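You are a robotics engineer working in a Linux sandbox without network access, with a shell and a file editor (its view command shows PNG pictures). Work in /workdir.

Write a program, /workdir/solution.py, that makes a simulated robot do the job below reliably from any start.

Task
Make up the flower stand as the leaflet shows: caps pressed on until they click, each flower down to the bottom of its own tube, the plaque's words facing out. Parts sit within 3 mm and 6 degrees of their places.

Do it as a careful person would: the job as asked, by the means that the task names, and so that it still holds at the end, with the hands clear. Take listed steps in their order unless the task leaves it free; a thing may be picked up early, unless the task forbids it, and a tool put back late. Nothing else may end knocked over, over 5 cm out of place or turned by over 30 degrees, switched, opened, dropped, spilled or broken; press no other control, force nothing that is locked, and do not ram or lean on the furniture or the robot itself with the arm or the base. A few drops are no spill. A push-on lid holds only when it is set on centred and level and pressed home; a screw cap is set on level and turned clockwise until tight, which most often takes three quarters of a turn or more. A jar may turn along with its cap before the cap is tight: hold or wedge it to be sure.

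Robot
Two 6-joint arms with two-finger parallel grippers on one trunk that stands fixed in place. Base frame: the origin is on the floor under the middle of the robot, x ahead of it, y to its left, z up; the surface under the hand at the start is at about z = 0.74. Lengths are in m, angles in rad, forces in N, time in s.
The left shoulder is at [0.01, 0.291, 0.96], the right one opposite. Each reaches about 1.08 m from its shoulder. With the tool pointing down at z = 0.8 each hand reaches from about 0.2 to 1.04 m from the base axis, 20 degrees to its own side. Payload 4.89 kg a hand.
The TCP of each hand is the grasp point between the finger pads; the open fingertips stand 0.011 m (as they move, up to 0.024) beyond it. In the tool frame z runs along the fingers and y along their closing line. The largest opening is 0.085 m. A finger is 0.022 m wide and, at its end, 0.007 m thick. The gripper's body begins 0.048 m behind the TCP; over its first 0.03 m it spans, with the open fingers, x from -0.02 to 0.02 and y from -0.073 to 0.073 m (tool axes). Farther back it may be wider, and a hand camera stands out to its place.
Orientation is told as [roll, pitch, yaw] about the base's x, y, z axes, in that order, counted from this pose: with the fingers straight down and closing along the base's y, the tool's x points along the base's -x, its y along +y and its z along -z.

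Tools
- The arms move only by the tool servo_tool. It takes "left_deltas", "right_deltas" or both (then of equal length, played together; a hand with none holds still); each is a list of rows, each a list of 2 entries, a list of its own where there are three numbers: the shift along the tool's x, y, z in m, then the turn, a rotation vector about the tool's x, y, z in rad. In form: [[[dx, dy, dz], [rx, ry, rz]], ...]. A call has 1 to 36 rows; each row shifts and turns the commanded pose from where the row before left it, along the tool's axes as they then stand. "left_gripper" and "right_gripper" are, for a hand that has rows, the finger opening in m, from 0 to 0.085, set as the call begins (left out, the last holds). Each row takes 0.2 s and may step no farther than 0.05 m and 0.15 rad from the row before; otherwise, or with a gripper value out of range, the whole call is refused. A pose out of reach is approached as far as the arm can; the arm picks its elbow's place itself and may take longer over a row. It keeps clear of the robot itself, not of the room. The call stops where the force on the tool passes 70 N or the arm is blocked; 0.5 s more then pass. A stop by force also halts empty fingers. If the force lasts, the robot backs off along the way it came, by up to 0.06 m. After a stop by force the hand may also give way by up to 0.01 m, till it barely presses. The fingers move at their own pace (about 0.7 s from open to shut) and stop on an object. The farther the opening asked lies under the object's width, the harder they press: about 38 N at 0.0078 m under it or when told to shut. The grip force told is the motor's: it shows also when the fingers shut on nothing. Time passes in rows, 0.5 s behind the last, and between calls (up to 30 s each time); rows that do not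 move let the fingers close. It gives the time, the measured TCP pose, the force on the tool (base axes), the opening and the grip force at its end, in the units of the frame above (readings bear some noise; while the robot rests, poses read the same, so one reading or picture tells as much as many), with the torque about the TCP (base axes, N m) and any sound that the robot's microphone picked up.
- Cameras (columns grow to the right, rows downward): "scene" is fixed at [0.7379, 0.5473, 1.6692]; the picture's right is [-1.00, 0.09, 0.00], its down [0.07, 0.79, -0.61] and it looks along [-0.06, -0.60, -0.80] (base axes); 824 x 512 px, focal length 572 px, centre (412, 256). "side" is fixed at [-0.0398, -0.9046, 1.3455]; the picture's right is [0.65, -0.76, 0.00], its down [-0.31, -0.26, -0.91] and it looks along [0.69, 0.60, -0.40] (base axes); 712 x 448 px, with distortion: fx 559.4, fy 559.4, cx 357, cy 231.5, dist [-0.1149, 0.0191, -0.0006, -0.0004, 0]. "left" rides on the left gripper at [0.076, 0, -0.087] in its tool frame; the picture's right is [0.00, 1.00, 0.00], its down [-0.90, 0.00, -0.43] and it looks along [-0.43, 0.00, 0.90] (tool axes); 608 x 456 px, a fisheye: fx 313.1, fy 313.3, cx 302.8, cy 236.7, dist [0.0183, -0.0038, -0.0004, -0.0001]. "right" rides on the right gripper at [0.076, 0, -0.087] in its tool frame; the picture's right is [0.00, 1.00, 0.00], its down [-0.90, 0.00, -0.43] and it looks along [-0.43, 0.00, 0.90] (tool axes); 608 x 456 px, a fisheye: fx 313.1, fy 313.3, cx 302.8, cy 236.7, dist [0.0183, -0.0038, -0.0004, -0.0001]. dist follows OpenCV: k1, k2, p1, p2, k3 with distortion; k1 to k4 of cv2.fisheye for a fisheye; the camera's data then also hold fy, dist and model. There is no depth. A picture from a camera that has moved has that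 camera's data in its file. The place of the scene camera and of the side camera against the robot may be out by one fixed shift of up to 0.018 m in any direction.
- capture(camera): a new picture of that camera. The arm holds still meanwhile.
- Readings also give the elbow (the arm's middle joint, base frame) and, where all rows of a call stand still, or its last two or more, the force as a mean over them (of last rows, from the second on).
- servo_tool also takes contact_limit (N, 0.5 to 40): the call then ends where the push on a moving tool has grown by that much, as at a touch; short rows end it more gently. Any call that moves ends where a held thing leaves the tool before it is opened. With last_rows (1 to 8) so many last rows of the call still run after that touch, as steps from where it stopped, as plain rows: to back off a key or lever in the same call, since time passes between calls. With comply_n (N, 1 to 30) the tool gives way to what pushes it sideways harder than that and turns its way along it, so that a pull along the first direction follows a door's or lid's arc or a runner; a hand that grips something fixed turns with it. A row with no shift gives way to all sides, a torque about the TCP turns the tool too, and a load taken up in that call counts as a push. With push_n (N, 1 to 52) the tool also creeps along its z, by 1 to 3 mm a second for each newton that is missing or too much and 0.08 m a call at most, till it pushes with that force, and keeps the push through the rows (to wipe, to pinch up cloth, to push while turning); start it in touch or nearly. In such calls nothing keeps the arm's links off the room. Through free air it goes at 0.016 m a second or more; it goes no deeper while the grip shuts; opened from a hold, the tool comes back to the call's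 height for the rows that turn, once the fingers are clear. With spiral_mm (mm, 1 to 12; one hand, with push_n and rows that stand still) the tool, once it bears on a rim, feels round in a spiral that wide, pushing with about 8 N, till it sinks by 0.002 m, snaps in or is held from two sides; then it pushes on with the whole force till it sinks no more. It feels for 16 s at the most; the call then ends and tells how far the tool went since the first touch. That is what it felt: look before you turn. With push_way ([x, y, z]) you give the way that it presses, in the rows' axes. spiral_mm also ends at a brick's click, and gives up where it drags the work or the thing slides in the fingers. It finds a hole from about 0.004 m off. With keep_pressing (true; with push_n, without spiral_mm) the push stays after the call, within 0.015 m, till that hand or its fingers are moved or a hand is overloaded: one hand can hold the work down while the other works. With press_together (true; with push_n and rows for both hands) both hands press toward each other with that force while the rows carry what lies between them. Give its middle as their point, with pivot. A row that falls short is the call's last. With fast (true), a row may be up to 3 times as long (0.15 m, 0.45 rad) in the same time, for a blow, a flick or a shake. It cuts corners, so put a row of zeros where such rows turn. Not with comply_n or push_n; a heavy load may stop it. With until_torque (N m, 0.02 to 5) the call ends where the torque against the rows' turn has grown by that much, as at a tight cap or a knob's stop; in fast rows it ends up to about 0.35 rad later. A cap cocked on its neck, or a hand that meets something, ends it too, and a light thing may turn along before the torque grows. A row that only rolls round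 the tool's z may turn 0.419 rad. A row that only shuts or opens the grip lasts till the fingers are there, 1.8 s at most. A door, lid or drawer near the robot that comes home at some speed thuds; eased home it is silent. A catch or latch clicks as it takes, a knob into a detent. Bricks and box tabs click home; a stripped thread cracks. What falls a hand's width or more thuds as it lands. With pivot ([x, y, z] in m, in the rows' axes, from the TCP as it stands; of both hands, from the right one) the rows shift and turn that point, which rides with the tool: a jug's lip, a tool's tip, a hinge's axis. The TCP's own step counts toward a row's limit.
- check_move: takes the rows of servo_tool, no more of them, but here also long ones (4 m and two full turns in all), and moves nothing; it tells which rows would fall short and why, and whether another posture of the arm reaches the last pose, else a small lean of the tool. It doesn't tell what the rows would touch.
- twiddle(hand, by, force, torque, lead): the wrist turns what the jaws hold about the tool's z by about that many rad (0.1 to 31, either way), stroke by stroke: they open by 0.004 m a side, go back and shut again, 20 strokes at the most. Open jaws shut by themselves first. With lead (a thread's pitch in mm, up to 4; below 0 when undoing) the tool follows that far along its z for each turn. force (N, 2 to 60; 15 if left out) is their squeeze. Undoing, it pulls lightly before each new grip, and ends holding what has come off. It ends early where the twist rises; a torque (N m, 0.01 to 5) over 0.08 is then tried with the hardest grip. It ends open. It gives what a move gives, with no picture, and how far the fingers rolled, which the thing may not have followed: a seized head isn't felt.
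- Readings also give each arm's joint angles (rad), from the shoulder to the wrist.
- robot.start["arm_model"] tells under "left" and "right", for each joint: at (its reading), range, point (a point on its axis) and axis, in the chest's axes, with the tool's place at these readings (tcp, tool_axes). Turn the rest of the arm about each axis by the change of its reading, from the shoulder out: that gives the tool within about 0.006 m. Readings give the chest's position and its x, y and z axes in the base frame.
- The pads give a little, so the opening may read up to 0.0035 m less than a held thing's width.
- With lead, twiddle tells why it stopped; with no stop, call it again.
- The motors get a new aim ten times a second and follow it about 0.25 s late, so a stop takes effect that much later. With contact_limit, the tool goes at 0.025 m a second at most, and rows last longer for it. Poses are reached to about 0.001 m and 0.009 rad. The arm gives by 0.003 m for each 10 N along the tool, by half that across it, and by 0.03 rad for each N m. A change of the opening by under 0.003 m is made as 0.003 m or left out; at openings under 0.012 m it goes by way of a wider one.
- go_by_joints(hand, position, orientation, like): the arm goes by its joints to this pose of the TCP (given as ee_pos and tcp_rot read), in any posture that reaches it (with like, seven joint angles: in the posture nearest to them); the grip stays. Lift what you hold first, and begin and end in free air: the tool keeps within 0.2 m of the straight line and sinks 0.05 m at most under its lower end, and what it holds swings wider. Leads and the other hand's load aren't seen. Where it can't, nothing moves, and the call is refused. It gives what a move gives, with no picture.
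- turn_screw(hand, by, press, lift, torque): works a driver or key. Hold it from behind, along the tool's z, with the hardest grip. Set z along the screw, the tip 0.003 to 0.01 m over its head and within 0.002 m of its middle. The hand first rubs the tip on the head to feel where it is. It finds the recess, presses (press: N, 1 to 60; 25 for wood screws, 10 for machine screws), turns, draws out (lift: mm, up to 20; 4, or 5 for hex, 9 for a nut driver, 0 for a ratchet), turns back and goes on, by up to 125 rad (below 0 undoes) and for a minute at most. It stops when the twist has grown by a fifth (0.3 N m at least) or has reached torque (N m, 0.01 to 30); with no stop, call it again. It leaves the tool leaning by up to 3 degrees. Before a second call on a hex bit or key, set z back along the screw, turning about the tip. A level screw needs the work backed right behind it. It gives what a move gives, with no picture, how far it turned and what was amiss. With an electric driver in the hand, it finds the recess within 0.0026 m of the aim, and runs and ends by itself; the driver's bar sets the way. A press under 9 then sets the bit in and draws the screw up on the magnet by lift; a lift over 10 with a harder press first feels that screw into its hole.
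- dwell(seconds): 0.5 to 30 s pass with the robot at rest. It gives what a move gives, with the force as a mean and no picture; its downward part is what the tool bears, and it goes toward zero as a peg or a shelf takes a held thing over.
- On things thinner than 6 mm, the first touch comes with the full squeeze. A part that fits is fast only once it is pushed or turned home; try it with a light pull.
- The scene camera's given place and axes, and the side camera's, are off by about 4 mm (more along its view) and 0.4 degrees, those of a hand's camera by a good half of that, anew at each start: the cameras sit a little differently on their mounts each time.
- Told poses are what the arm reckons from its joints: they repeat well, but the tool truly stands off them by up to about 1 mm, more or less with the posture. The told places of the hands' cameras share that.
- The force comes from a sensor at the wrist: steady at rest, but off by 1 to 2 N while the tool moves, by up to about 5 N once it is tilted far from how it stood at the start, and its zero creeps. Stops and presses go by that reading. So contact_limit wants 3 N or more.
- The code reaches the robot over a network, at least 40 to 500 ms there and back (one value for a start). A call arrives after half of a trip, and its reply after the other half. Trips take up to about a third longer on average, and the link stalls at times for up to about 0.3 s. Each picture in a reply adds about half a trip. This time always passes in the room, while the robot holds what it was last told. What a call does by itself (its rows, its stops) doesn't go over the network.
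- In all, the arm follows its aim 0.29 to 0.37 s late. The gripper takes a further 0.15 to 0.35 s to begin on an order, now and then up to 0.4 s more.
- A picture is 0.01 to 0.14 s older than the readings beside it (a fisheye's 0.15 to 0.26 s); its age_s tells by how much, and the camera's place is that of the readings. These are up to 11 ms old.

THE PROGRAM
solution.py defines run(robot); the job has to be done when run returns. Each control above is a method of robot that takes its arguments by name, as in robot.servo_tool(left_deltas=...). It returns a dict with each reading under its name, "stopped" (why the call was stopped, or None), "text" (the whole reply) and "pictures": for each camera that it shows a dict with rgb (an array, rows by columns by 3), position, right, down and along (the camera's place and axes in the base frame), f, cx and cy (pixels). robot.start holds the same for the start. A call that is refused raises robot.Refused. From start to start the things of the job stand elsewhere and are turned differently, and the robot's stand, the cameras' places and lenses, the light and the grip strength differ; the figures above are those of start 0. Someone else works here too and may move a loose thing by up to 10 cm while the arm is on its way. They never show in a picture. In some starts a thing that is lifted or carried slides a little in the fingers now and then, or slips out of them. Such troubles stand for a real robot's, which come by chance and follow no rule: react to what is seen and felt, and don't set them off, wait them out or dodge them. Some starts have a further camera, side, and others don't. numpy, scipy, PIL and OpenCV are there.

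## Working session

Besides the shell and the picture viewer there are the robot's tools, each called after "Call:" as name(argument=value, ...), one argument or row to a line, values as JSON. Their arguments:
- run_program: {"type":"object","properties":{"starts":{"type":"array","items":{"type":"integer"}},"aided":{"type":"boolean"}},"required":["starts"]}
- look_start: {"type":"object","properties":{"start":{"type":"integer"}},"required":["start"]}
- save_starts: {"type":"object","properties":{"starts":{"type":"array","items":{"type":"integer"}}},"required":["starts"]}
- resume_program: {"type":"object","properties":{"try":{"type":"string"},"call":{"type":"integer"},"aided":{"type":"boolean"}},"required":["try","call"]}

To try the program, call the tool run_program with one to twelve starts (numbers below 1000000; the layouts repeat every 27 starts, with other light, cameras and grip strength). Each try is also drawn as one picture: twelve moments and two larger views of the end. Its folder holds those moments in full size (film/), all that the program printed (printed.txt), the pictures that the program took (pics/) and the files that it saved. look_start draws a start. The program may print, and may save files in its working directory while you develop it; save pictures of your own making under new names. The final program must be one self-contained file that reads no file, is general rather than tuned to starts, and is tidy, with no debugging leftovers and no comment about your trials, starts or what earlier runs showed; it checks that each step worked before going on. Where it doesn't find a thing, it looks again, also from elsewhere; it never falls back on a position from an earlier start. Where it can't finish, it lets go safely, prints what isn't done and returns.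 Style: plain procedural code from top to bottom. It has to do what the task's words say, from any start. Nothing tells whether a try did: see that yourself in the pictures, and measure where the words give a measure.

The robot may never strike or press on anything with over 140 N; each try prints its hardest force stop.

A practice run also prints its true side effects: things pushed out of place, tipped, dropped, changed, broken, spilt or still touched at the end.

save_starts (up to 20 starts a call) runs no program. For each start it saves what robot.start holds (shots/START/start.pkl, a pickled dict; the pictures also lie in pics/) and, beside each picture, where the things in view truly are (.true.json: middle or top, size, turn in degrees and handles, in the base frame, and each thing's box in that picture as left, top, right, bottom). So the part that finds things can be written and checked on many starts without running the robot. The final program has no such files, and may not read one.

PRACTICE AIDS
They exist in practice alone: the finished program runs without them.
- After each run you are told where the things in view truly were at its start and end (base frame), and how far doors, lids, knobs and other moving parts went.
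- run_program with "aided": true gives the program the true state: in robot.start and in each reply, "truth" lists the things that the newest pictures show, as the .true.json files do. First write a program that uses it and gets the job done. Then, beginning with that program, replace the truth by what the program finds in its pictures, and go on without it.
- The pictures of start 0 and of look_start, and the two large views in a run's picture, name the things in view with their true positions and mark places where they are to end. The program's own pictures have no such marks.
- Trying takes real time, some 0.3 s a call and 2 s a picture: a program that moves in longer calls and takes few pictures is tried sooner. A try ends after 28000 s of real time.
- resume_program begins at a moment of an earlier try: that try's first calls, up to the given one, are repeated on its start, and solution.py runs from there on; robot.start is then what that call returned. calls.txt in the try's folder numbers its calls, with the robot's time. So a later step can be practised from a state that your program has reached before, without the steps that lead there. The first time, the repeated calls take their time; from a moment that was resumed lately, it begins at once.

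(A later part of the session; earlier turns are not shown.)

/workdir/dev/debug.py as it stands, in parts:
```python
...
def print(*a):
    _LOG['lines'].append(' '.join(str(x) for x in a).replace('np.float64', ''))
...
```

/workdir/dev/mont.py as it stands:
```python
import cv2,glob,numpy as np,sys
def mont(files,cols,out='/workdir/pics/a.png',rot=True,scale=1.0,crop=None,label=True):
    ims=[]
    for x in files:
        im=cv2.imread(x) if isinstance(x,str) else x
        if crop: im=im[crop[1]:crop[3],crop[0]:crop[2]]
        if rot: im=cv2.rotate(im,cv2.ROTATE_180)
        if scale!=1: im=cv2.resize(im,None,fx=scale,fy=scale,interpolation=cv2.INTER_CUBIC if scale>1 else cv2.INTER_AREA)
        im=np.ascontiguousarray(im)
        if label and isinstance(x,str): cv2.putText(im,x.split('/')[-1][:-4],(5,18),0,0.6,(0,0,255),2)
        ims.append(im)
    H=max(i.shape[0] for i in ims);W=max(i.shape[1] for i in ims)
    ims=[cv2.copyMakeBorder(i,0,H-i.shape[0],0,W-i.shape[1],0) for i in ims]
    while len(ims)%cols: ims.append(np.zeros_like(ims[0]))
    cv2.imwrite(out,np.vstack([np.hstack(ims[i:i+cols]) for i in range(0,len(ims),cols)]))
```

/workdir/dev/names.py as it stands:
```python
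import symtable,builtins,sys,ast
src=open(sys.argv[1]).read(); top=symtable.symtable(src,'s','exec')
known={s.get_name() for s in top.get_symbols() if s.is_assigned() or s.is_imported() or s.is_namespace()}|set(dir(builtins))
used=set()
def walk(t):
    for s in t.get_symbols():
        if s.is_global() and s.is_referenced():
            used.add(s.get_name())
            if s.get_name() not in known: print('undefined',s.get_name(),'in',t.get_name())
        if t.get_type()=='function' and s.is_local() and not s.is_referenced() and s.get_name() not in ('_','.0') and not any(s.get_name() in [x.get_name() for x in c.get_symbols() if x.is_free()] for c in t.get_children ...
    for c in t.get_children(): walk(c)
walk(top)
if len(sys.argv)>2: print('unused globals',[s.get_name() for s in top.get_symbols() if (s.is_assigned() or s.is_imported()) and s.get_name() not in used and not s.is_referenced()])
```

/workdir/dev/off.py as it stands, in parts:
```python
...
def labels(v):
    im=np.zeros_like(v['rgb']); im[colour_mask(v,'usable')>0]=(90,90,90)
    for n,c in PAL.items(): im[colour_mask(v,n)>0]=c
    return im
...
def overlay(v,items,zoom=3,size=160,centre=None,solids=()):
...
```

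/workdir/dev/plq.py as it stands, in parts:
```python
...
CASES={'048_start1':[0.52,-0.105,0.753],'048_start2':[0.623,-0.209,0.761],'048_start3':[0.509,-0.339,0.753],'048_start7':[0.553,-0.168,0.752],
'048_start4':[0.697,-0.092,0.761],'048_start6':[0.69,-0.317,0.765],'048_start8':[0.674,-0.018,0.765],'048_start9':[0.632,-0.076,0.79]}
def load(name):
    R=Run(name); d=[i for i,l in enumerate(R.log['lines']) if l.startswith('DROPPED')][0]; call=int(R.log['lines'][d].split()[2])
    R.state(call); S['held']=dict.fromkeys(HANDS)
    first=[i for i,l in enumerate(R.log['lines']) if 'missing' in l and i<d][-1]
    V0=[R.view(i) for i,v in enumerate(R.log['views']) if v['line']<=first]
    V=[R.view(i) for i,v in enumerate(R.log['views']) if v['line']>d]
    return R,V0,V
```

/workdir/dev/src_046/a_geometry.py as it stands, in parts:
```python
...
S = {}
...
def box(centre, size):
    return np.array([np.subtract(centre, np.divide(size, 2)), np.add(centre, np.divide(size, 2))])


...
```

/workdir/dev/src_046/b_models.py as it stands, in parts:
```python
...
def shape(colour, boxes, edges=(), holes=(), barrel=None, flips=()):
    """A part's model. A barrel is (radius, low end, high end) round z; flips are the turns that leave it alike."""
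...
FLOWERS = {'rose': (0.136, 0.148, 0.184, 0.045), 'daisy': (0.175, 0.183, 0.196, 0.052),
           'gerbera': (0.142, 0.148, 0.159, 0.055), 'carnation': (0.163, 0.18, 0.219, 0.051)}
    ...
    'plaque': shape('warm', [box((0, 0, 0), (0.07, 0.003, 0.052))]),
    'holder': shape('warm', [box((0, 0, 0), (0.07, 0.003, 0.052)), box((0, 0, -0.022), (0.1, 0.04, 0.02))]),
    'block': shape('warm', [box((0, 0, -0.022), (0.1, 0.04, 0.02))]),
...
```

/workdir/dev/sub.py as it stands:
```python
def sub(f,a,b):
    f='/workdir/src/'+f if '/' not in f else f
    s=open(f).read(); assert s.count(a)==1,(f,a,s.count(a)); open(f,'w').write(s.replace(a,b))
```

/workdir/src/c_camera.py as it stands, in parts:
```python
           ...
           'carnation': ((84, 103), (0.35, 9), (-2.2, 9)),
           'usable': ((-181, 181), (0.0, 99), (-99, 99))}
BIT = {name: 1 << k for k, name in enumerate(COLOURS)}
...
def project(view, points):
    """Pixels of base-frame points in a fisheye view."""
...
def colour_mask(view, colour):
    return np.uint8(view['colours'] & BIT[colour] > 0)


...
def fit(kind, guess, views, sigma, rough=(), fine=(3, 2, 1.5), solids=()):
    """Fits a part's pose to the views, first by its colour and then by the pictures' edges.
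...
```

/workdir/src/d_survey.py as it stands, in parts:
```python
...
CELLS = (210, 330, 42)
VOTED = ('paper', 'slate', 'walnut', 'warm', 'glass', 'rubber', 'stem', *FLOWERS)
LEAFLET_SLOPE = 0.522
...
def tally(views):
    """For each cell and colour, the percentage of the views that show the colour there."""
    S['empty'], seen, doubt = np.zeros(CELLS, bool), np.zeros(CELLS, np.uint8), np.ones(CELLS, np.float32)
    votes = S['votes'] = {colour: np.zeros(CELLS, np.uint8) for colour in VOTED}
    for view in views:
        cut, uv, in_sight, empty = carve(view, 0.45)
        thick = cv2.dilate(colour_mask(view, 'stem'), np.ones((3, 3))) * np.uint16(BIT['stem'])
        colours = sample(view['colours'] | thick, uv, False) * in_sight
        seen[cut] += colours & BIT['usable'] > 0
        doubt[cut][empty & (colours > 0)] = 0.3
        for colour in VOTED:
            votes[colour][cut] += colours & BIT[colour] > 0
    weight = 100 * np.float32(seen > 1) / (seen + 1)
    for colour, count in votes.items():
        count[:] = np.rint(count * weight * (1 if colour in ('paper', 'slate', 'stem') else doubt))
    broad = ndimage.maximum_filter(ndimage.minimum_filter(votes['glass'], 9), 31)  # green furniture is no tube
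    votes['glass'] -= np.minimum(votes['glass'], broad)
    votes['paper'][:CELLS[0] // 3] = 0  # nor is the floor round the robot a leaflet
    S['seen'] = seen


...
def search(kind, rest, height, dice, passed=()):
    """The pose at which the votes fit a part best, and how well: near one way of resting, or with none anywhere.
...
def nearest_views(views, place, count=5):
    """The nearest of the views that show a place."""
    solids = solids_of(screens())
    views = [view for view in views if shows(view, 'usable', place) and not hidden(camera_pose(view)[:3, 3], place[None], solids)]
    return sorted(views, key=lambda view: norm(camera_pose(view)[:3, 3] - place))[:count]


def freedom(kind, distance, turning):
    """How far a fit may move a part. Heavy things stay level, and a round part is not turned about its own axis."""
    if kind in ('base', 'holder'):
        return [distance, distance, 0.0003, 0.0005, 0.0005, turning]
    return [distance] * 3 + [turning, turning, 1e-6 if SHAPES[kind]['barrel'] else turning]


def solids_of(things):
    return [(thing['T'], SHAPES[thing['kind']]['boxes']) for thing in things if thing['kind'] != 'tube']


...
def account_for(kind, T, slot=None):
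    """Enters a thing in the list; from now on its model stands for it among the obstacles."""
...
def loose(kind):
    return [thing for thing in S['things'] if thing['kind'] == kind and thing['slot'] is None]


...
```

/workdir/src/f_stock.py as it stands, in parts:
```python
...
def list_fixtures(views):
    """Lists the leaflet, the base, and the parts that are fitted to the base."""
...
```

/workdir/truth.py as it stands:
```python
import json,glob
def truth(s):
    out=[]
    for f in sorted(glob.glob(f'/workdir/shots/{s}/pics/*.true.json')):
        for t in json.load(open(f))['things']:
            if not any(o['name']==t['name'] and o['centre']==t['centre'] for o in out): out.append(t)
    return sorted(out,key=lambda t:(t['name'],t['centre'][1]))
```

```bash
cd /workdir && sed -n 400,730p src/h_handle.py; cat dev/debug.py dev/build.sh dev/plq.py dev/exp23.py
```

```text
    slides = [shift(z=z + 0.015) @ turn(y=pivot) @ shift(x, 0, -0.015) for x, z, pivot in itertools.product(*spans)]
    for others, lead in (([np.eye(4)], 0.03), (slides, 0.08)):
        other, more = max((fitted(D @ held['in_hand']) for D in others), key=lambda item: item[1])
        if more > support + lead:
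            T, support = other, more
        if support > enough:
            break
    print('  measure', round(support, 2), (inv(guess) @ T)[:3, 3].round(4) * 1000, rotvec(inv(guess) @ T).round(4) * 1000)
    if support < 0.3:
        raise Trouble('the %s does not show in the fingers' % kind)
    held['in_hand'] = inv(tool) @ T


def measure(hand, slot):
    """Looks with both cameras at the held part over its place. Updates how it sits in the hand; gives its goal."""
    kind, mate = SLOTS[slot][0], mate_of(slot)
    if not still_held(hand):
        raise Trouble('the %s has left the fingers' % kind)
    part = [(part_pose(hand), SHAPES[kind]['boxes'])]
    views = views_on_base(part)
    if not views:
        raise Trouble('the base is not where it was')
    goal = seat(slot)
    if mate:
        guess = nearest_alike(mate['kind'], seat(mate['slot']), mate['T'])
        mate['T'], s = fit(mate['kind'], guess, views, freedom(mate['kind'], 0.001, 0.01), (), (4, 2.5, 1.5), standing(mate) + part)
        mouth = apply(mate['T'], (0, 0, SHAPES[mate['kind']]['boxes'][0, 1, 2]))
        if kind == 'tube':
            mouth = apply(nearest_alike('rail', mate['T'], base_pose()), (SLOTS[slot][1][0], 0, 0))
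        print('  mate', round(s, 2), ((mouth - goal[:3, 3]) * 1000).round(1).tolist()[:2])
        goal = placed(goal, np.r_[mouth[:2], goal[2, 3]])
    if kind != 'cap' or opening(hand) > 0.028:  # a squashed cap has not its own outline
        fit_in_hand(hand, views)
    return nearest_alike(kind, goal, part_pose(hand))


# ------------------------------------------------------------------ fitting a part into its place

def corner_first(hand, goal, across):
    """Starts the plaque into its slot: a corner dips in and slides to the slot's side and end; the rest follows."""
    in_hand = S['held'][hand]['in_hand']
    side = -np.sign(goal[:3, 1] @ (S['aim'][OTHER[hand]] - goal)[:3, 3])
    corner = np.array([-0.035, 0.0015 * side, -0.026])

    def pose(x, y, z, tip, lean):
        place = corner + np.array([x, side * y, z]) / 1000 + (0, across, HOLE_DEPTH)
        return goal @ shift(*place) @ turn(x=-side * lean) @ turn(y=-tip) @ shift(*-corner) @ inv(in_hand)

    settle(hand, pose(4, -1.4, 4, 0.09, 0.2), apply(in_hand, corner), 0.0004)
    feel(hand, -0.007 * UP, 3, 0.003)
    z = np.clip(1000 * (apply(inv(goal) @ part_pose(hand), corner)[2] - corner[2] - HOLE_DEPTH) + 0.4, -1, 0)
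    play({hand: [pose(4, y, z - 2, 0.09, 0.2) for y in (-1.4, -0.4, 0.6, 1.6, 2.6, 2.6)]
          + [pose(4, 2.6, z - 2 - 2.5 * share, 0.09, 0.2 - 0.2 * share) for share in np.r_[1:7, 6] / 6]
          + [pose(x, 0, z - 4.5, 0.09, 0) for x in (4, 2, 0, -1.8, -1.8)]
          + [pose(-1.8, 0, z - 4.5, tip, 0) for tip in (0.07, 0.05, 0.03, 0.015, 0, 0)] + [pose(0, 0, z - 5, 0, 0)]})


def lower(hand, goal, floor):
    """Lowers the held part until it bears or is at the height floor over its goal; tells whether it is in."""
    kind = S['held'][hand]['kind']
    well_in = 0.015 if kind in FLOWERS else 0.005 if kind == 'cap' else 0.008
    for step in range(3):
        touched = feel(hand, (goal[2, 3] + floor - part_pose(hand)[2, 3]) * UP, 7 if kind == 'plaque' or step else 4, 0.003)
        left = part_pose(hand)[2, 3] - goal[2, 3]
        print('  lower', touched, round(left * 1000, 1), reading(hand, 'force'), round(opening(hand) * 1000, 1))
        if not touched or S['clicked'] or left < (well_in if step or kind in ('cap', *FLOWERS) else 0.003):
            return True
        if kind in ('post', 'rail', 'tube') and well_in < left < 0.03 and step < 2:
            play({hand: [S['aim'][hand]]}, push_n=6, spiral_mm=2, push_way=(-S['aim'][hand][2, :3]).tolist())
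            print('  spiral', (S['reading']['stopped'] or '')[30:70])
        elif step or kind in FLOWERS:
            break
    return False


def hover(hand, T):
    """Takes the held part to a pose just over its place, minding a touch."""
    lifted = at_height(T, max(T[2, 3], S['aim'][hand][2, 3]))
    straight(hand, lifted, 0.01)
    if feel(hand, (T - lifted)[:3, 3], 5, 0.005):
        play({hand: [shift(z=0.004) @ S['aim'][hand]] * 2})


def bring(hand, slot):
    """Brings the held part over its place, and the other hand's camera to where it sees both."""
    kind, _, depth = SLOTS[slot]
    short, mouth = shortfall(kind, inv(S['held'][hand]['in_hand'])), seat(slot)[:3, 3] + leading_end(kind) + depth * UP
    for _ in range(3):
        put = plan_put(hand, slot)
        if put is None:
            raise Trouble('the %s cannot go in as it is held' % kind)
        print('  put', round(np.degrees(angle(put[:3, 2], -UP))), round(short * 1000))
        travel(hand, shift(z=depth + 0.022 - short) @ put)
        if watch(OTHER[hand], mouth, put[:3, 1], robot_solids(hand, S['aim'][hand])[:1] + standing(),
                 [put, shift(z=depth / 2) @ put, put @ shift(z=-0.045)]):
            return
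        S['blind'].append((hand, put))


def insert(hand, slot):
    """Brings the held part over its place and lowers it in."""
    held = S['held'][hand]
    kind, _, depth = SLOTS[slot]
    bring(hand, slot)
    goal = measure(hand, slot)
    hover(hand, shift(z=depth + 0.005) @ goal @ inv(held['in_hand']))
    ring = [(0.0008 * math.cos(a), 0.0008 * math.sin(a)) for a in np.arange(5) * 0.8 * np.pi]
    for k, (dx, dy) in enumerate([(0, 0), (0, 0)] + ring):
        goal = measure(hand, slot)
        above = shift(dx, dy, depth + 0.004) @ goal @ inv(held['in_hand'])
        S['begun'] = True
        if kind == 'plaque':
            corner_first(hand, goal, (0, -0.0012, 0.0012)[k % 3])
        else:
            spots = goal[:3, 3] + leading_end(kind) + {'tube': [0 * UP, 0.06 * UP], 'rail': np.outer(MORTISES, goal[:3, 0])}.get(kind, 0 * UP)
            settle(hand, above, apply(held['in_hand'] @ inv(goal), spots), 0.0006 if kind in ('rail', *FLOWERS) else 0.0003)
        if lower(hand, goal, shortfall(kind, inv(held['in_hand'])) if kind in FLOWERS else -0.003):
            if kind not in ('post', 'plaque') or abs(part_pose(hand)[2, 3] - goal[2, 3]) < 0.002:
                return
            if measure(hand, slot)[2, 3] > part_pose(hand)[2, 3] - 0.008:  # else it has only slid in the fingers
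                return
        play({hand: [shift(z=0.002) @ S['aim'][hand]] * 2})
        if feel(hand, max(0.001, above[2, 3] + 0.001 - S['aim'][hand][2, 3]) * UP, 6, 0.005):
            return  # it sticks in its hole, so it is pressed home rather than pulled out
    raise Trouble('the %s does not go in' % kind)


def press_on(kind, T):
    """Presses on top of a part with shut fingertips; on a cap harder each time, until it clicks."""
    forces = (25, 40, 52) if kind == 'cap' else (3,) if kind in FLOWERS else (12,)
    for x in (-0.121, 0.121) if kind == 'rail' else (0.0,):
        spot = apply(T, (x, 0, 0)) + (SHAPES[kind]['boxes'][:, 1, 2].max() + fingertip(0.0) + 0.015) * UP
        poses = np.array([placed(turn(z=k * np.pi / 2) @ base_pose() @ DOWNWARD, spot) for k in ((0, 2) if kind == 'rail' else range(4))])
        ways = {hand: clearest(hand, ranked(hand, poses, 0.1), [0.0], 0.03) for hand in HANDS}
        hand = min(HANDS, key=lambda hand: ways[hand][0] + 3 * norm(S['aim'][hand][:3, 3] - spot))
        above = ways[hand][1]
        if above is None:
            return
        travel(hand, above)
        set_grip(hand, 0.0)
        settle(hand, above, np.zeros(3), 0.0008)
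        for force in forces:
            if force > 40:
                play({hand: [S['aim'][hand]] * 10}, push_n=force)
                S['aim'][hand] = at_height(above, measured(hand)[2, 3])
            elif not feel(hand, (above[2, 3] - 0.045 - S['aim'][hand][2, 3]) * UP, force, 0.003):
                break
            print('  press', force, S['clicked'], round(1000 * (measured(hand)[2, 3] - above[2, 3]), 1))
            if S['clicked']:
                break
        straight(hand, above)


def find_at_seat(thing, slot):
    """Looks with both cameras for a part in its slot or a little over it. Gives its pose, or None."""
    kind, views = thing['kind'], views_on_base([])
    if not views:
        return None
    if kind in FLOWERS:
        offset = bloom_offset(kind, seat(slot), views)
        return None if offset is None else shift(z=offset * (offset > 0.008)) @ seat(slot)
    fits = [fit(kind, shift(z=z) @ seat(slot), views, freedom(kind, 0.002, 0.03), (), (4, 2, 1.5), standing(thing)) for z in (0, 0.006, 0.012)]
    T, support = max(fits, key=lambda item: item[1] + 0.1 * (item is fits[0]))
    print('  seated', [round(s, 2) for _, s in fits], ((T - seat(slot))[:3, 3] * 1000).round(1), round(np.degrees(angle(T[:3, 2], UP)), 1))
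    if support < (0.52 if kind == 'tube' else 0.58):
        return None
    return facing_front(T, views) if kind == 'plaque' else T


def lying_at(slot):
    """The loose parts of the slot's kind that are listed upright in it, or just over it."""
    kind, goal = SLOTS[slot][0], seat(slot)
    return [thing for thing in loose(kind) if norm((thing['T'] - goal)[:2, 3]) < 0.01 and abs(thing['T'][2, 2]) > 0.9
            and abs(thing['T'][2, 3] - goal[2, 3]) < 0.02]


def seated(slot, in_view):
    """Whether a part sits in its slot. One that stands proud, or a cap that has not clicked, is pressed home first."""
    kind = SLOTS[slot][0]
    thing = in_slot(slot) or next(iter(lying_at(slot)), None) or account_for(kind, seat(slot))
    fast = S['clicked'] or kind != 'cap'
    for k in range(4):
        gather_obstacles()
        top = apply(thing['T'], SHAPES[kind]['boxes'][-1].mean(0))
        for hand in HANDS if k or not in_view else ():
            watch(hand, top, (turn(z=0.8 * SIDE[hand] + 0.4 * k) @ base_pose())[:3, 1], standing(thing))
        T = find_at_seat(thing, slot)
        if T is not None:
            thing['T'] = T
            distance, tilt = apart(T, nearest_alike(kind, seat(slot), T))
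            gather_obstacles()
            if distance < 0.0028 and T[2, 3] < seat(slot)[2, 3] + 0.0022 and tilt < 0.09 and fast:
                thing['slot'] = slot
                break
            press_on(kind, T)
            fast = True
    S['begun'] = False
    return thing['slot'] == slot


def fill(slot):
    """Fits a part into a slot, fetching it unless a hand holds it already."""
    kind = SLOTS[slot][0]
    S['clicked'] = False
    if not holder() and lying_at(slot) and seated(slot, False):
        return
    hand = holder() or fetch(slot)
    insert(hand, slot)
    if kind == 'cap' and not S['clicked']:
        feel(hand, -0.016 * UP, 25, 0.002)
        print('  press', S['clicked'], reading(hand, 'force'))
    if kind in FLOWERS and (bloom_offset(kind, part_pose(hand), [look(OTHER[hand])]) or 0.0) > 0.015:
        raise Trouble('the %s has slid in the fingers' % kind)
    let_go(hand)
    if not seated(slot, True):
        raise Trouble('the %s does not sit in its place' % kind)


# ------------------------------------------------------------------ the job

def back_off(hand):
    """Lifts a hand clear of whatever it was at. A part that sticks, or a cap that has clicked, is left where it is."""
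    held = S['held'][hand]
    if held and still_held(hand) and not S['clicked']:
        if room_gap(hand, S['aim'][hand]) > 0.01:
            return
        play({hand: [shift(z=0.002) @ measured(hand)] * 2})
        if not feel(hand, (0.11 if held['kind'] in ('tube', *FLOWERS) else 0.04) * UP, 8, 0.005):
            return
    if held:
        S['held'][hand] = None
        set_grip(hand, min(WIDE, max(held['width'], opening(hand)) + 0.012))
    if S['things'] and (held or room_gap(hand, S['aim'][hand]) < 0.01):
        play({hand: [measured(hand) @ shift(z=-0.003)] * 2})
        feel(hand, -0.04 * S['aim'][hand][:3, 2], 10, 0.005)


def recover(slot, attempt):
    """Gets ready for another attempt: with the part kept in hand if that is likely to help, else from a new look at the table."""
    for hand in HANDS:
        back_off(hand)
    kind, hand = SLOTS[slot][0], holder()
    if hand and attempt % 3 and S['held'][hand]['kind'] == kind and (not S['begun'] or kind in ('tube', 'plaque')):
        park(hand)
        find_base_again(OTHER[hand])
    elif hand:
        S['begun'] = False
        put_down(hand)
        survey()
    elif not (S['begun'] and seated(slot, False)):
        survey()


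def work_on(slot):
    """Tries until the slot is filled; tells whether it is."""
    S['tried'], S['blind'] = [], []
    for attempt in range(7):
        try:
            if attempt or not loose('base'):
                recover(slot, attempt)
            if slot in (0, 2) and attempt < 4 and not holder():
                set_out()
            if SLOTS[slot][0] == 'cap' and attempt == 3 and not in_slot(slot) and not work_over(mate_of(slot)):
                return False
            if not in_slot(slot):
                fill(slot)
            if SLOTS[slot][0] == 'tube' and SLOTS[slot + 1][0] == 'cap':
                seated(mate_of(slot)['slot'], False)  # the tubes may have drawn the rail up
            S['clicked'] = False
            return True
        except Trouble as trouble:
            print('TROUBLE', trouble)
    return False


def work_over(thing):
    """Checks a fitted part once more, and fits it anew if it does not sit right; tells whether it does in the end."""
    slot, thing['slot'] = thing['slot'], None
    return work_on(slot)


def clear_hands():
    """Lays down what is still held and takes both hands to their resting places."""
    for hand in sorted(HANDS, key=lambda hand: not S['held'][hand]):
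        try:
            if S['held'][hand]:
                back_off(hand)
            if S['held'][hand]:
                put_down(hand)
        except Trouble:
            drop_gently(hand)
        try:
            park(hand)
        except Trouble as trouble:
            print('Not done: parking, as', trouble)


def drop_gently(hand):
    """Lowers what a hand holds until it bears on something, and lets go there."""
    try:
        feel(hand, (TABLE - measured(hand)[2, 3]) * UP, 3, 0.005)
        if S['held'][hand]:
            let_go(hand)
    except Trouble as trouble:
        print('Not done: letting go, as', trouble)


def prepare(robot):
    S.update(robot=robot, reading=robot.start, things=[], calibrated=False, begun=False, clicked=False, held=dict.fromkeys(HANDS),
             tints={hand: [] for hand in HANDS}, offsets={hand: [] for hand in HANDS}, mount={hand: np.eye(4) for hand in HANDS})
    S['aim'] = {hand: measured(hand) for hand in HANDS}


def run(robot):
    prepare(robot)
    for slot, (kind, _, _) in enumerate(SLOTS):
        if not work_on(slot):
            if kind not in FLOWERS:
                break
            clear_hands()
    if S['things']:
        clear_hands()
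    left = [kind for slot, (kind, _, _) in enumerate(SLOTS) if not in_slot(slot)]
    print('Not done: ' + ', '.join(left) if left else 'The flower stand is made up.')


# ---- development only
import pickle, traceback, copy, builtins, glob as _glob, time as _time
_LOG = dict(views=[], fits=[], lines=[], snaps={}, calls=0)
_make_view, _fit, _run, _print, _fill, _prepare = make_view, fit, run, builtins.print, fill, prepare
_RESUME = None
def print(*a):
    _LOG['lines'].append(' '.join(str(x) for x in a).replace('np.float64', ''))
def make_view(hand, picture, tool, solids):
    v = _make_view(hand, picture, tool, solids); v['id'] = len(_LOG['views'])
    _LOG['views'].append(dict(hand=hand, cam={k: x for k, x in picture.items() if k != 'rgb'}, tool=tool, solids=solids, tints=copy.deepcopy(S['tints'][hand][:12]), line=len(_LOG['lines'])))
    return v
def fit(kind, guess, views, sigma, rough=(), fine=(3, 2, 1.5), solids=()):
    T, s = _fit(kind, guess, views, sigma, rough, fine, solids)
    _LOG['fits'].append(dict(kind=kind, guess=guess, T=T, support=s, views=[(v['id'], v['tool']) for v in views], sigma=sigma, rough=rough, fine=fine, solids=solids, mount=dict(S['mount']), line=len(_LOG['lines'])))
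    return T, s
def _snap():
    d = {k: v for k, v in S.items() if k not in ('robot', 'obstacles', 'votes', 'empty', 'seen', 'reading', 'views', 'dbg')}
    d = copy.deepcopy(d); d['reading'] = {k: v for k, v in S['reading'].items() if k != 'pictures'}
    d['empty'] = np.packbits(S['empty']); d['seen'] = np.packbits(S['seen'] > 1)
    return d
def fill(slot, *a):
    n = _LOG['calls']; _LOG['snaps'][n] = _snap()
    print('FILL', slot, SLOTS[slot][0], 'call', n, 't', round(S['reading']['time']))
    return _fill(slot, *a)
class _Counted:
    def __init__(s, robot): s.r = robot; s.start = robot.start; s.Refused = robot.Refused
    def __getattr__(s, name):
        def call(**k):
            _LOG['calls'] += 1
            r = getattr(s.r, name)(**k)
            if name == 'servo_tool':
                _LOG.setdefault('moves', []).append(dict(call=_LOG['calls'], line=len(_LOG['lines']), rows={h: len(k.get(h + '_deltas', [])) for h in HANDS}, opts={a: b for a, b in k.items() if 'deltas' not in a}, aim=dict(S['aim']), r={a: b for a, b in r.items() if a != 'pictures'}))
            return r
        return call
def prepare(robot):
    if not _RESUME:
        return _prepare(robot)
    d = pickle.load(open('/workdir/runs/' + _RESUME[0] + '/log.pkl', 'rb'))['snaps'][_RESUME[1]]
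    S.update(d); n = np.prod(CELLS); _LOG['calls'] = _RESUME[1]
    S.update(robot=robot, views=[], empty=np.unpackbits(d['empty'])[:n].reshape(CELLS) > 0, seen=np.unpackbits(d['seen'])[:n].reshape(CELLS) * 2, votes={c: np.zeros(CELLS, np.uint8) for c in VOTED})
    gather_obstacles()
def run(robot):
    try:
        _run(_Counted(robot))
    except Exception:
        print('CRASH', traceback.format_exc()[-900:])
    _LOG['state'] = _snap() if 'empty' in S else None
    pickle.dump(_LOG, open('log.pkl', 'wb'))
    open('log.txt', 'w').write('\n'.join('%d %s' % x for x in enumerate(_LOG['lines'])) + '\n')
    _print('placed', sum(t['slot'] is not None for t in S['things']), 'cpu', round(_time.process_time()), 'MB', __import__('resource').getrusage(0).ru_maxrss // 1024, '|', ' | '.join(l[:200] for l in _LOG['lines'] if l.startswith(('TROUBLE', 'CRASH', 'Not ', 'no click')))[:700])
# sh dev/build.sh [final | RUN CALL]
cd /workdir; cat src/*.py > solution.py
[ "$1" = final ] || cat dev/debug.py >> solution.py
[ -n "$2" ] && echo "_RESUME = ('$1', $2)" >> solution.py
python dev/names.py solution.py; python -c "import solution" ; rm -rf __pycache__
exec(open('/workdir/dev/off.py').read())
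CASES={'048_start1':[0.52,-0.105,0.753],'048_start2':[0.623,-0.209,0.761],'048_start3':[0.509,-0.339,0.753],'048_start7':[0.553,-0.168,0.752],
'048_start4':[0.697,-0.092,0.761],'048_start6':[0.69,-0.317,0.765],'048_start8':[0.674,-0.018,0.765],'048_start9':[0.632,-0.076,0.79]}
def load(name):
    R=Run(name); d=[i for i,l in enumerate(R.log['lines']) if l.startswith('DROPPED')][0]; call=int(R.log['lines'][d].split()[2])
    R.state(call); S['held']=dict.fromkeys(HANDS)
    first=[i for i,l in enumerate(R.log['lines']) if 'missing' in l and i<d][-1]
    V0=[R.view(i) for i,v in enumerate(R.log['views']) if v['line']<=first]
    V=[R.view(i) for i,v in enumerate(R.log['views']) if v['line']>d]
    return R,V0,V


def _carnation():
    for kind in ('daisy', 'rose'):
        th = loose(kind)[0]
        if th['T'][0, 3] > 0.88:
            try: put_down(pick_up(th, plan_move(th, None), None))
            except Trouble as t:
                _print('TROUBLE', t)
                for h in HANDS: back_off(h)
                survey()
    for k in range(5):
        try:
            if not loose('carnation'):
                _print('not found'); survey(); continue
            th = loose('carnation')[0]
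            p = plan_move(th, None)
            _print('tip', th['T'][:3, 3].round(3), 'head', apply(th['T'], 0.2 * UP).round(3), p and round(p['cost'], 2))
            if p:
                put_down(pick_up(th, p, None))
                _print('laid down')
                break
            n = len(_LOG['lines'])
            if not draw_out(th):
                _print('no plan', _LOG['lines'][-1])
                break
            _print(' '.join(' '.join(l.split()) for l in _LOG['lines'][n:] if l.startswith(('  head', '  grip', '  drawn', 'TROU'))))
        except Trouble as t:
            _print('TROUBLE', t)
            for h in HANDS: back_off(h)
            if holder(): break
            survey()
    clear_hands()


def _drop():
    dice = np.random.default_rng(int(np.asarray(S['robot'].start['pictures']['left']['rgb']).sum()))
    hand = pick_up(*best_plan('plaque', 2), 2)
    share = dice.choice([0, 0, 0.3, 0.6, 1.0])
    T = S['aim'][hand]
    if share:
        T = raised(hand, T, dice.uniform(0.88, 0.94))
        straight(hand, T)
        T = shift(*share * (seat(2) - T)[:2, 3], 0) @ T
    straight(hand, shift(*dice.normal(0, 0.004, 2), 0) @ T @ turn(*dice.normal(0, 0.12, 3)))
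    S['held'][hand] = None
    set_grip(hand, 0.02)
    play({hand: [S['aim'][hand]] * 5})
    print('DROPPED', share, _LOG['calls'], measured(hand)[:3, 3].round(3))
    _print(_LOG['lines'][-1])
    _LOG['snaps'][_LOG['calls']] = _snap()


def _run(robot):
    prepare(robot)
    S['tried'], S['blind'] = [], []
    survey()
    if not loose('carnation') or not plan_move(loose('carnation')[0], None):
        return _carnation()
    _drop()
    survey()
    _print([t['T'][:3, 3].round(3) for t in loose('plaque')], len(loose('block')))
```

```bash
cd /workdir && cat dev/off.py && cat dev/sub.py && sh dev/build.sh && for r in 043_start36 041_start39; do echo $r; grep -n -i "TROUBLE\|FILL" runs/$r/log.txt | head -12 | cut -c1-150; done
```

```text
import sys,glob,pickle,time,json; sys.path.insert(0,'/workdir'); sys.path.insert(0,'/workdir/dev')
for _f in sorted(glob.glob('/workdir/src/*.py')): exec(compile(open(_f).read(),_f,'exec'),globals())
from truth import truth
from mont import mont
np.set_printoptions(suppress=True,precision=2,linewidth=200)
def told(c):
    return frame(c['position'],c['along'],c['down'])
def reset():
    S.clear(); S['mount']={h:np.eye(4) for h in HANDS}; S['tints']={h:[] for h in HANDS}
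def logviews(run):
    reset(); LOG,tr=pickle.load(open(run+'/log.pkl','rb'))
    f=[x for x in sorted(glob.glob(run+'/pics/*.png')) if '/000' not in x]; V=[]
    off={h:np.mean([l['tcp'][:3,3]-(told(l['cam'])@inv(MOUNT))[:3,3] for l in LOG if l['hand']==h],0) for h in HANDS}
    for l,x in zip(LOG,f):
        l['cam']['rgb']=cv2.imread(x)[:,:,::-1].copy(); T=shift(*off[l['hand']])@told(l['cam'])@inv(MOUNT)
        v=make_view(l['hand'],l['cam'],T,[(T,hand_boxes(0.085)[:-1])]); v['tag']=l['tag']; V.append(v)
    return V
def fileview(x,w=0.085):
    c=json.load(open(x[:-4]+'.json')); c['rgb']=cv2.imread(x)[:,:,::-1].copy(); T=told(c)@inv(MOUNT)
    return make_view('left' if 'left' in x else 'right',c,T,[(T,hand_boxes(w)[:-1])])
PAL={'grey':(170,150,150),'table':(200,200,200),'paper':(255,255,255),'slate':(200,120,60),'warm':(60,180,230),'walnut':(20,50,110),'glass':(200,255,150),'rubber':(0,160,0),'stem':(0,255,0),'rose':(0,100,255),'daisy':(255,0,200),'gerbera':(120,0,255),'carnation':(0,220,180)}
def labels(v):
    im=np.zeros_like(v['rgb']); im[colour_mask(v,'usable')>0]=(90,90,90)
    for n,c in PAL.items(): im[colour_mask(v,n)>0]=c
    return im
def bgr(v): return np.ascontiguousarray(v['rgb'][:,:,::-1])
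def overlay(v,items,zoom=3,size=160,centre=None,solids=()):
    im=cv2.resize((255*(bgr(v)/255.)**0.75).astype(np.uint8),None,fx=zoom,fy=zoom,interpolation=cv2.INTER_CUBIC)
    for kind,T in items:
        r=find_edges(v,SHAPES[kind],T,1.5,False,solids)
        if not len(r): continue
        for p,ok in zip(project(v,r[:,:3]),np.abs(r[:,6])<r[:,7]): cv2.circle(im,tuple(((p+.5)*zoom-.5).round().astype(int).tolist()),1,(0,255,255) if ok else (0,0,255),-1)
    if size is None: return im
    c=project(v,np.array(items[0][1][:3,3] if centre is None else centre,float))*zoom
    return cv2.getRectSubPix(im,(int(size*zoom),int(size*zoom)),tuple(map(float,c)))
class Run:
    def __init__(s,run):
        s.run=sorted(glob.glob('/workdir/runs/'+run+'*'))[0]; s.log=pickle.load(open(s.run+'/log.pkl','rb')); s.cache={}
        s.files=sorted([x for x in glob.glob(s.run+'/pics/*.png') if not x.split('/')[-1].startswith('000_')],key=lambda x:int(x.split('/')[-1].split('_')[0])); reset(); S['mount']=s.log['state']['mount']
    def view(s,i,tool=None):
        if i not in s.cache:
            l=s.log['views'][i]; S['tints'][l['hand']]=list(l['tints'])
            s.cache[i]=make_view(l['hand'],dict(l['cam'],rgb=cv2.imread(s.files[i])[:,:,::-1].copy()),l['tool'],l['solids']); s.cache[i]['id']=i
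        return s.cache[i] if tool is None else dict(s.cache[i],tool=tool)
    def fits(s,line,kind=None): return [f for f in s.log['fits'] if f['line']==line and kind in(None,f['kind'])]
    def views(s,f): S['mount']=dict(f['mount']); return [s.view(*a) for a in f['views']]
    def show(s,f,zoom=2,size=240,key='T',centre=None):
        return [overlay(v,[(f['kind'],f[key])],zoom,size,centre,f['solids']) for v in s.views(f)]
    def state(s,call=None):
        d=s.log['state'] if call is None else s.log['snaps'][call]; S.update(d); S['tried']=[]; S['blind']=[]; n=np.prod(CELLS); S['empty']=np.unpackbits(d['empty'])[:n].reshape(CELLS)>0; S['seen']=np.unpackbits(d['seen'])[:n].reshape(CELLS)*2; gather_obstacles()
def moves(R,a,b):
    for m in R.log['moves']:
        if a<=m['line']<=b:
            S['reading']=m['r']
            for h in HANDS:
                if m['rows'][h]:
                    M=measured(h); D=inv(m['aim'][h])@M
                    print(m['call'],'L%d'%m['line'],h[0],m['rows'][h],M[:3,3].round(4)*1e3,'miss',((M-m['aim'][h])[:3,3]*1e3).round(1),(rotvec(D)*1e3).round(),'F',reading(h,'force'),'w%.1f'%(opening(h)*1e3),m['opts'] or '',(m['r']['stopped'] or '')[:150])
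def sub(f,a,b):
    f='/workdir/src/'+f if '/' not in f else f
    s=open(f).read(); assert s.count(a)==1,(f,a,s.count(a)); open(f,'w').write(s.replace(a,b))
043_start36
6:5 FILL 0 post call 40 t 86
19:18 FILL 1 post call 77 t 175
32:31 FILL 2 plaque call 116 t 243
37:36 TROUBLE stopped in row 10 (right hand): the held thing left the tool
40:39 FILL 2 plaque call 162 t 340
41:40 TROUBLE no way to take hold of the plaque
47:46 FILL 2 plaque call 239 t 530
54:53 TROUBLE no way to take hold of the plaque
58:57 FILL 2 plaque call 284 t 628
66:65 TROUBLE no way to take hold of the plaque
72:71 FILL 2 plaque call 388 t 890
73:72 TROUBLE no way to take hold of the plaque
041_start39
3:2 FILL 0 post call 41 t 78
8:7 TROUBLE the post has left the fingers
10:9 FILL 0 post call 85 t 168
24:23 FILL 1 post call 122 t 250
37:36 FILL 2 plaque call 164 t 328
73:72 TROUBLE the plaque does not go in
74:73 FILL 2 plaque call 288 t 559
106:105 TROUBLE the plaque does not sit in its place
110:109 FILL 2 plaque call 393 t 749
111:110 TROUBLE no way to take hold of the plaque
113:112 FILL 2 plaque call 415 t 808
114:113 TROUBLE no way to take hold of the plaque
```

```bash
cd /workdir && cat > /tmp/p1.py <<'E'
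exec(open('/workdir/dev/plq.py').read())
ims=[]
for name,c in CASES.items():
    R,V0,V=load(name); c=np.array(c)
    near=nearest_views(V,c,3)
    for v in near[:2]:
        a=overlay(v,[],2,130,c)
        logs=np.log(cv2.GaussianBlur(v['rgb'].astype(np.float32),(0,0),0.7)+2)-v['table']
        r,g,b=np.moveaxis(logs,-1,0)
        hue,st=np.degrees(np.arctan2(g-b,r-g)),np.hypot(g-b,r-g)
        L=labels(v); ink=(hue>-50)&(hue<5)&(st>0.055)&(st<0.2)&(g>-0.45); L[ink]=(0,0,255)
        L=cv2.resize(L,None,fx=2,fy=2,interpolation=cv2.INTER_NEAREST)
        ims+= [a,cv2.getRectSubPix(L,(260,260),tuple(map(float,project(v,c)*2)))]
mont(ims,8)
E
python /tmp/p1.py
```

```text
(no output)
```

View /workdir/pics/a.png

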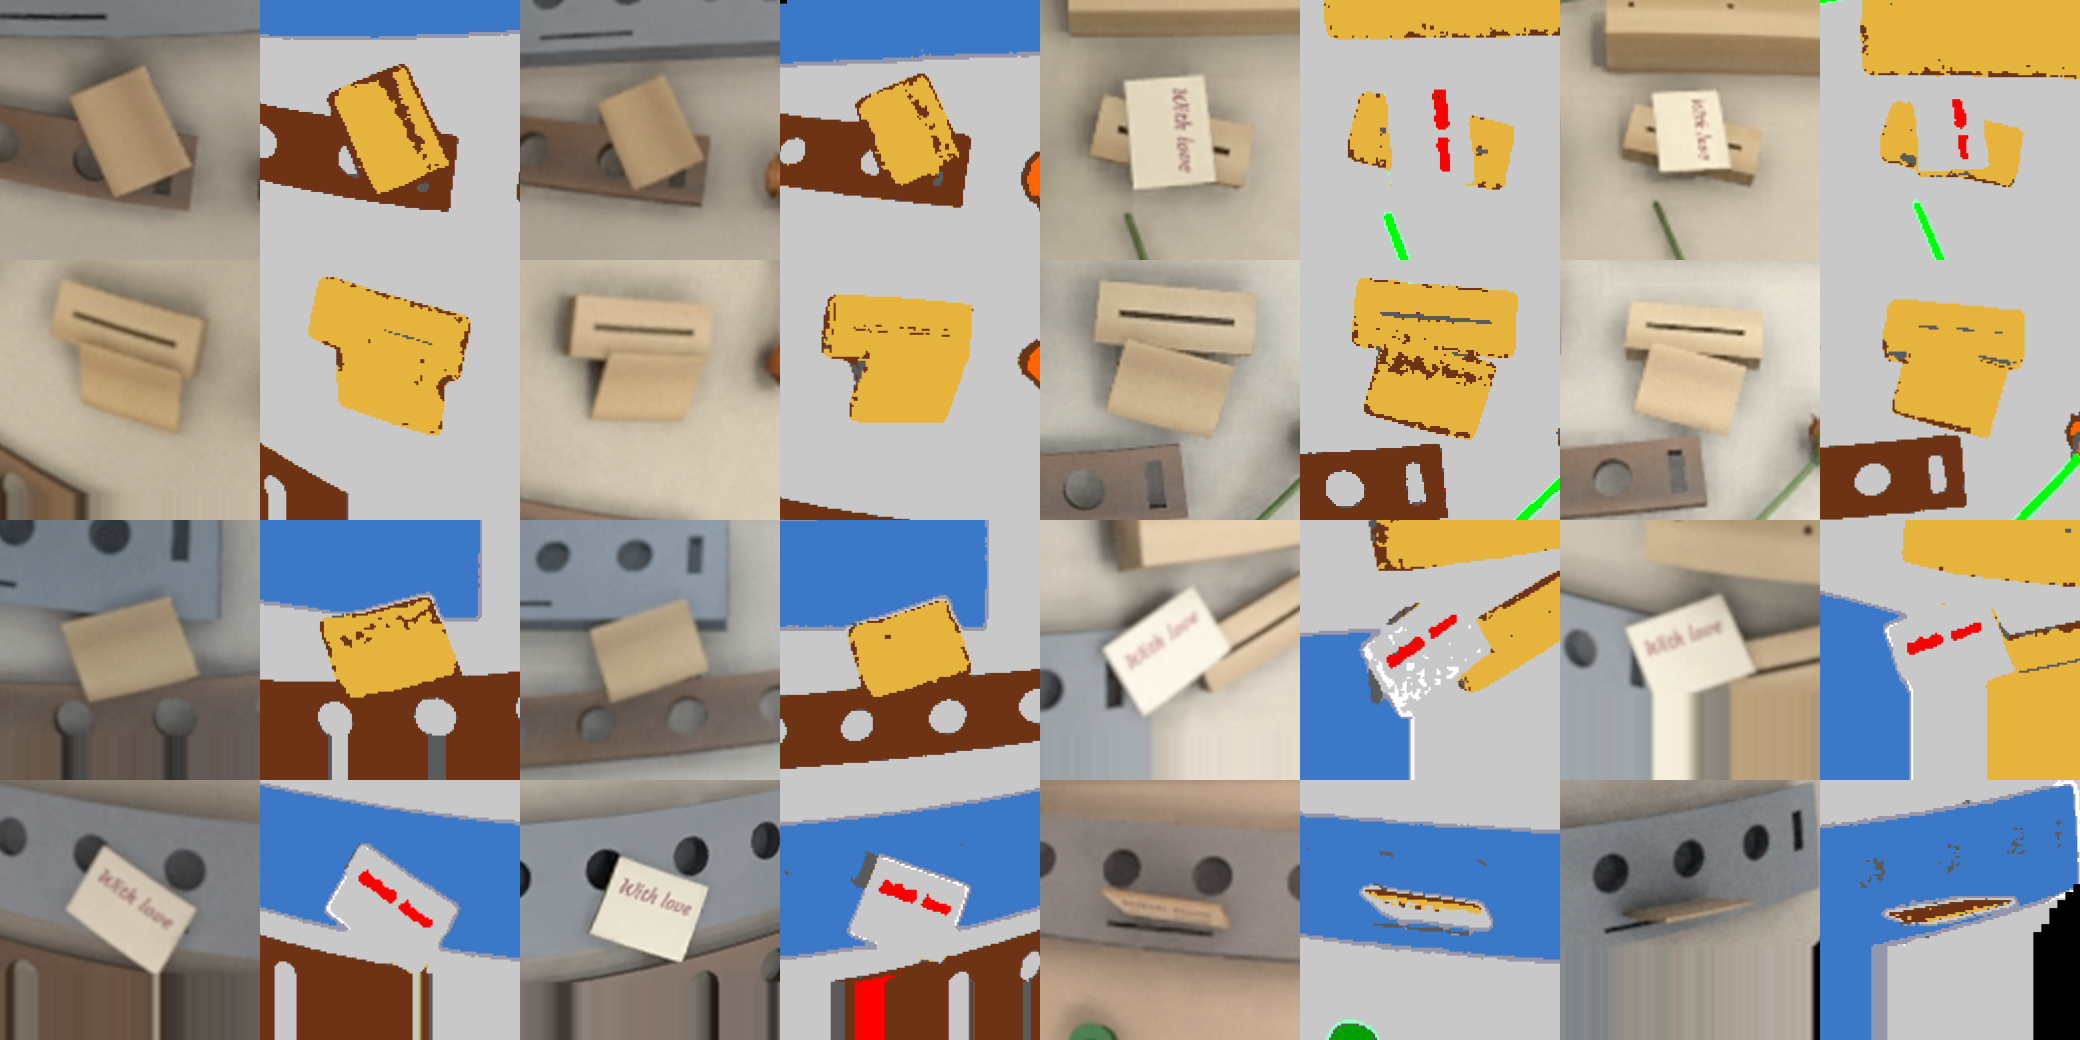

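```bash
cd /workdir && cp -r src dev/src_050 && cat > /tmp/e1.py <<'E'
exec(open('/workdir/dev/sub.py').read())
sub('c_camera.py', """           'usable': (""", """           'ink': ((-50, 5), (0.055, 0.2), (-0.45, 9)),
           'usable': (""")
sub('b_models.py', """    'holder': shape(""", """    'words': shape('ink', [box((0, -0.0015, 0.008), (0.048, 0.001, 0.004))]),
    'holder': shape(""")
sub('d_survey.py', "'rubber', 'stem', *FLOWERS)", "'rubber', 'stem', 'ink', *FLOWERS)")
sub('d_survey.py', """        thick = cv2.dilate(colour_mask(view, 'stem'), np.ones((3, 3))) * np.uint16(BIT['stem'])
""", """        thick = sum(cv2.dilate(colour_mask(view, thin), np.ones((3, 3))) * np.uint16(BIT[thin]) for thin in ('stem', 'ink'))
""")
sub('d_survey.py', "('paper', 'slate', 'stem') else", "('paper', 'slate', 'stem', 'ink') else")
E
python /tmp/e1.py; cat > /tmp/p2.py <<'E'
exec(open('/workdir/dev/plq.py').read())
import sys
out={}
for name,c in CASES.items():
    R,V0,V=load(name); c=np.array(c); S['reading']=R.log['moves'][0]['r']
    known=list(S['things']); blk=loose('block')[0]
    list_fixtures(V0); near=nearest_views(V0,blk['T'][:3,3]); account_for('block',blk['T'])
    s0=fit('plaque',blk['T'],near,freedom('plaque',0.002,0.02),(),(3,2,1.5),solids_of(S['things']))[1]
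    account_for('plaque',blk['T']); pine=ndimage.maximum_filter(S['votes']['warm'],3)
    list_fixtures(V); near=nearest_views(V,blk['T'][:3,3])
    Tb,sb=fit('block',blk['T'],near,freedom('holder',0.002,0.02),(),(4,2,1.5))
    account_for('block',Tb)
    s1=fit('plaque',Tb,near,freedom('plaque',0.002,0.02),(),(3,2,1.5),solids_of(S['things']))[1]
    print(name,'in holder',round(s0,2),'empty',round(s1,2),'block',round(sb,2))
    S['votes']['warm']-=np.minimum(S['votes']['warm'],pine)
    dice=np.random.default_rng(0)
    for kind in ('plaque','words'):
        passed=[]
        for _ in range(3):
            t=time.time(); score,T=search(kind,None,None,dice,passed)
            if T is None: break
            passed.append(T); print('   ',kind,round(float(score),2),((T[:3,3]-c)*1000).round(),'n',T[:3,1].round(2),'x',T[:3,0].round(2),round(time.time()-t,1))
E
python /tmp/p2.py 2>&1 | grep -v "base found"
```

```text
048_start1 in holder 0.69 empty 0.36 block 0.96
    plaque 0.43 [-1. -0.  2.] n [0.02 0.03 1.  ] x [ 0.9   0.44 -0.04] 0.5
    plaque 0.42 [15. 15.  9.] n [0.72 0.43 0.54] x [ 0.63 -0.74 -0.25] 0.5
    plaque 0.28 [  73. -188.   41.] n [-0.98 -0.16 -0.07] x [ 0.16 -0.99 -0.  ] 0.4
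    words 0.56 [ 224. -410.   -5.] n [ 0.1   0.95 -0.3 ] x [-0.01 -0.3  -0.95] 0.4
    words 0.47 [ 244. -455.   16.] n [ 0.34 -0.89  0.31] x [ 0.28 -0.22 -0.93] 0.4
    words 0.42 [306. 196.  31.] n [ 0.99  0.04 -0.1 ] x [-0.02 -0.86 -0.51] 0.4
048_start2 in holder 0.87 empty 0.28 block 0.7
    plaque 0.17 [  4. 556.  33.] n [0.02 0.7  0.71] x [ 0.98  0.14 -0.16] 0.4
    plaque 0.05 [369. 813.  60.] n [-0.06  0.73  0.68] x [ 0.45  0.62 -0.64] 0.4
    plaque 0.03 [-159.  228.  -17.] n [ 0.12 -0.37 -0.92] x [-0.45  0.81 -0.39] 0.6
    words 0.59 [-1. -3.  9.] n [-0.06  0.84 -0.54] x [-1.   -0.07  0.  ] 0.4
    words 0.45 [-159. -219.   -8.] n [-0.04 -0.99 -0.13] x [ 0.04 -0.13  0.99] 0.4
    words 0.44 [232. 283.  32.] n [ 1.   -0.02  0.03] x [0.02 1.   0.04] 0.4
048_start3 in holder 0.78 empty 0.28 block 0.64
    plaque 0.5 [ 6. -0. -2.] n [ 0.97 -0.23  0.09] x [-0.23 -0.97  0.  ] 0.5
    plaque 0.45 [-16.   2.  -1.] n [-0.97  0.14  0.18] x [-0.15 -0.99 -0.02] 0.5
    plaque 0.48 [ 6. -2. -2.] n [ 0.98 -0.19  0.03] x [0.19 0.98 0.  ] 0.5
    words 0.39 [293.  41.  18.] n [0.84 0.5  0.2 ] x [ 0.12  0.2  -0.97] 0.4
    words 0.36 [-116.   46.   -1.] n [ 0.24 -0.07  0.97] x [-0.35 -0.94  0.02] 0.5
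    words 0.43 [388. 261.  99.] n [-0.9   0.09 -0.42] x [-0.01  0.97  0.24] 0.4
048_start7 in holder 0.75 empty 0.26 block 0.82
    plaque 0.51 [-5.  1. -3.] n [-0.73  0.14  0.67] x [0.22 0.97 0.04] 0.5
    plaque 0.49 [-4.  1. -8.] n [-0.66  0.   -0.75] x [-0.02 -1.    0.02] 0.5
    plaque 0.5 [12. -1. -1.] n [ 0.99 -0.13  0.11] x [-0.13 -0.99  0.  ] 0.5
    words 0.47 [271. 398.  43.] n [-0.88  0.02 -0.47] x [ 0.01 -1.   -0.06] 0.4
    words 0.45 [ 337. -124.   36.] n [0.77 0.43 0.47] x [-0.6   0.25  0.76] 0.4
    words 0.42 [324. 265. 108.] n [ 0.8  -0.16  0.57] x [ 0.   -0.96 -0.28] 0.4
048_start4 in holder 0.82 empty 0.32 block 0.91
    plaque 0.5 [ 1. -2.  4.] n [0.2  0.01 0.98] x [ 0.16 -0.99 -0.02] 0.5
    plaque 0.5 [-1. -1.  6.] n [-0.16 -0.11 -0.98] x [ 0.47 -0.88  0.02] 0.5
    plaque 0.5 [ 3. -1.  2.] n [0.17 0.01 0.99] x [ 0.22 -0.98 -0.02] 0.5
    words 0.58 [ -33. -350.  -11.] n [ 0.92 -0.36  0.13] x [0.11 0.59 0.8 ] 0.4
    words 0.48 [279. 239.  42.] n [0.79 0.08 0.61] x [-0.6   0.27  0.75] 0.4
    words 0.54 [ -22. -383.   -8.] n [-0.16 -0.98 -0.13] x [-0.02  0.14 -0.99] 0.4
048_start6 in holder 0.77 empty 0.28 block 0.77
    plaque 0.16 [  1. -74.  24.] n [ 0.96  0.29 -0.07] x [-0.06 -0.02 -1.  ] 0.4
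    words 0.62 [4. 3. 7.] n [-0.88 -0.42 -0.21] x [ 0.43 -0.9  -0.02] 0.3
    words 0.54 [-105. -193.  -15.] n [-0.87  0.48 -0.13] x [-0.17 -0.04  0.98] 0.3
    words 0.47 [203. 357.  17.] n [-0.68  0.13 -0.72] x [-0.01  0.98  0.18] 0.3
048_start8 in holder 0.75 empty 0.28 block 0.87
    plaque 0.23 [   9. -284.   19.] n [-0.99 -0.17 -0.04] x [ 0.17 -0.89 -0.43] 0.4
    plaque 0.16 [ 74. 311.  33.] n [-0.03  0.67  0.74] x [ 0.36 -0.69  0.63] 0.4
    plaque 0.11 [-96.  24.  88.] n [-1.    0.02 -0.03] x [-0.04 -0.18  0.98] 0.4
    words 0.67 [ 4. -2.  9.] n [-0.89  0.42 -0.18] x [-0.44 -0.89  0.13] 0.3
    words 0.47 [267. 183.  29.] n [ 0.68 -0.18  0.71] x [0.15 0.98 0.11] 0.3
    words 0.48 [ 316. -283.   29.] n [0.7  0.49 0.52] x [-0.71  0.43  0.56] 0.3
048_start9 in holder 0.68 empty 0.25 block 0.85
    plaque 0.26 [   3. -287.  -14.] n [ 1.   -0.06  0.01] x [-0.06 -0.88  0.46] 0.4
    plaque 0.13 [ 2. -1.  3.] n [-0.98  0.1  -0.15] x [0.09 0.99 0.08] 0.4
    words 0.53 [ 150. -506.  -32.] n [ 0.35  0.91 -0.22] x [-0.08  0.27  0.96] 0.4
    words 0.48 [ 147. -551.  -15.] n [ 0.17 -0.92  0.36] x [ 0.22 -0.32 -0.92] 0.4
    words 0.44 [ 280. -101.   65.] n [ 0.93 -0.14 -0.35] x [-0.2  -0.97 -0.15] 0.3
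```

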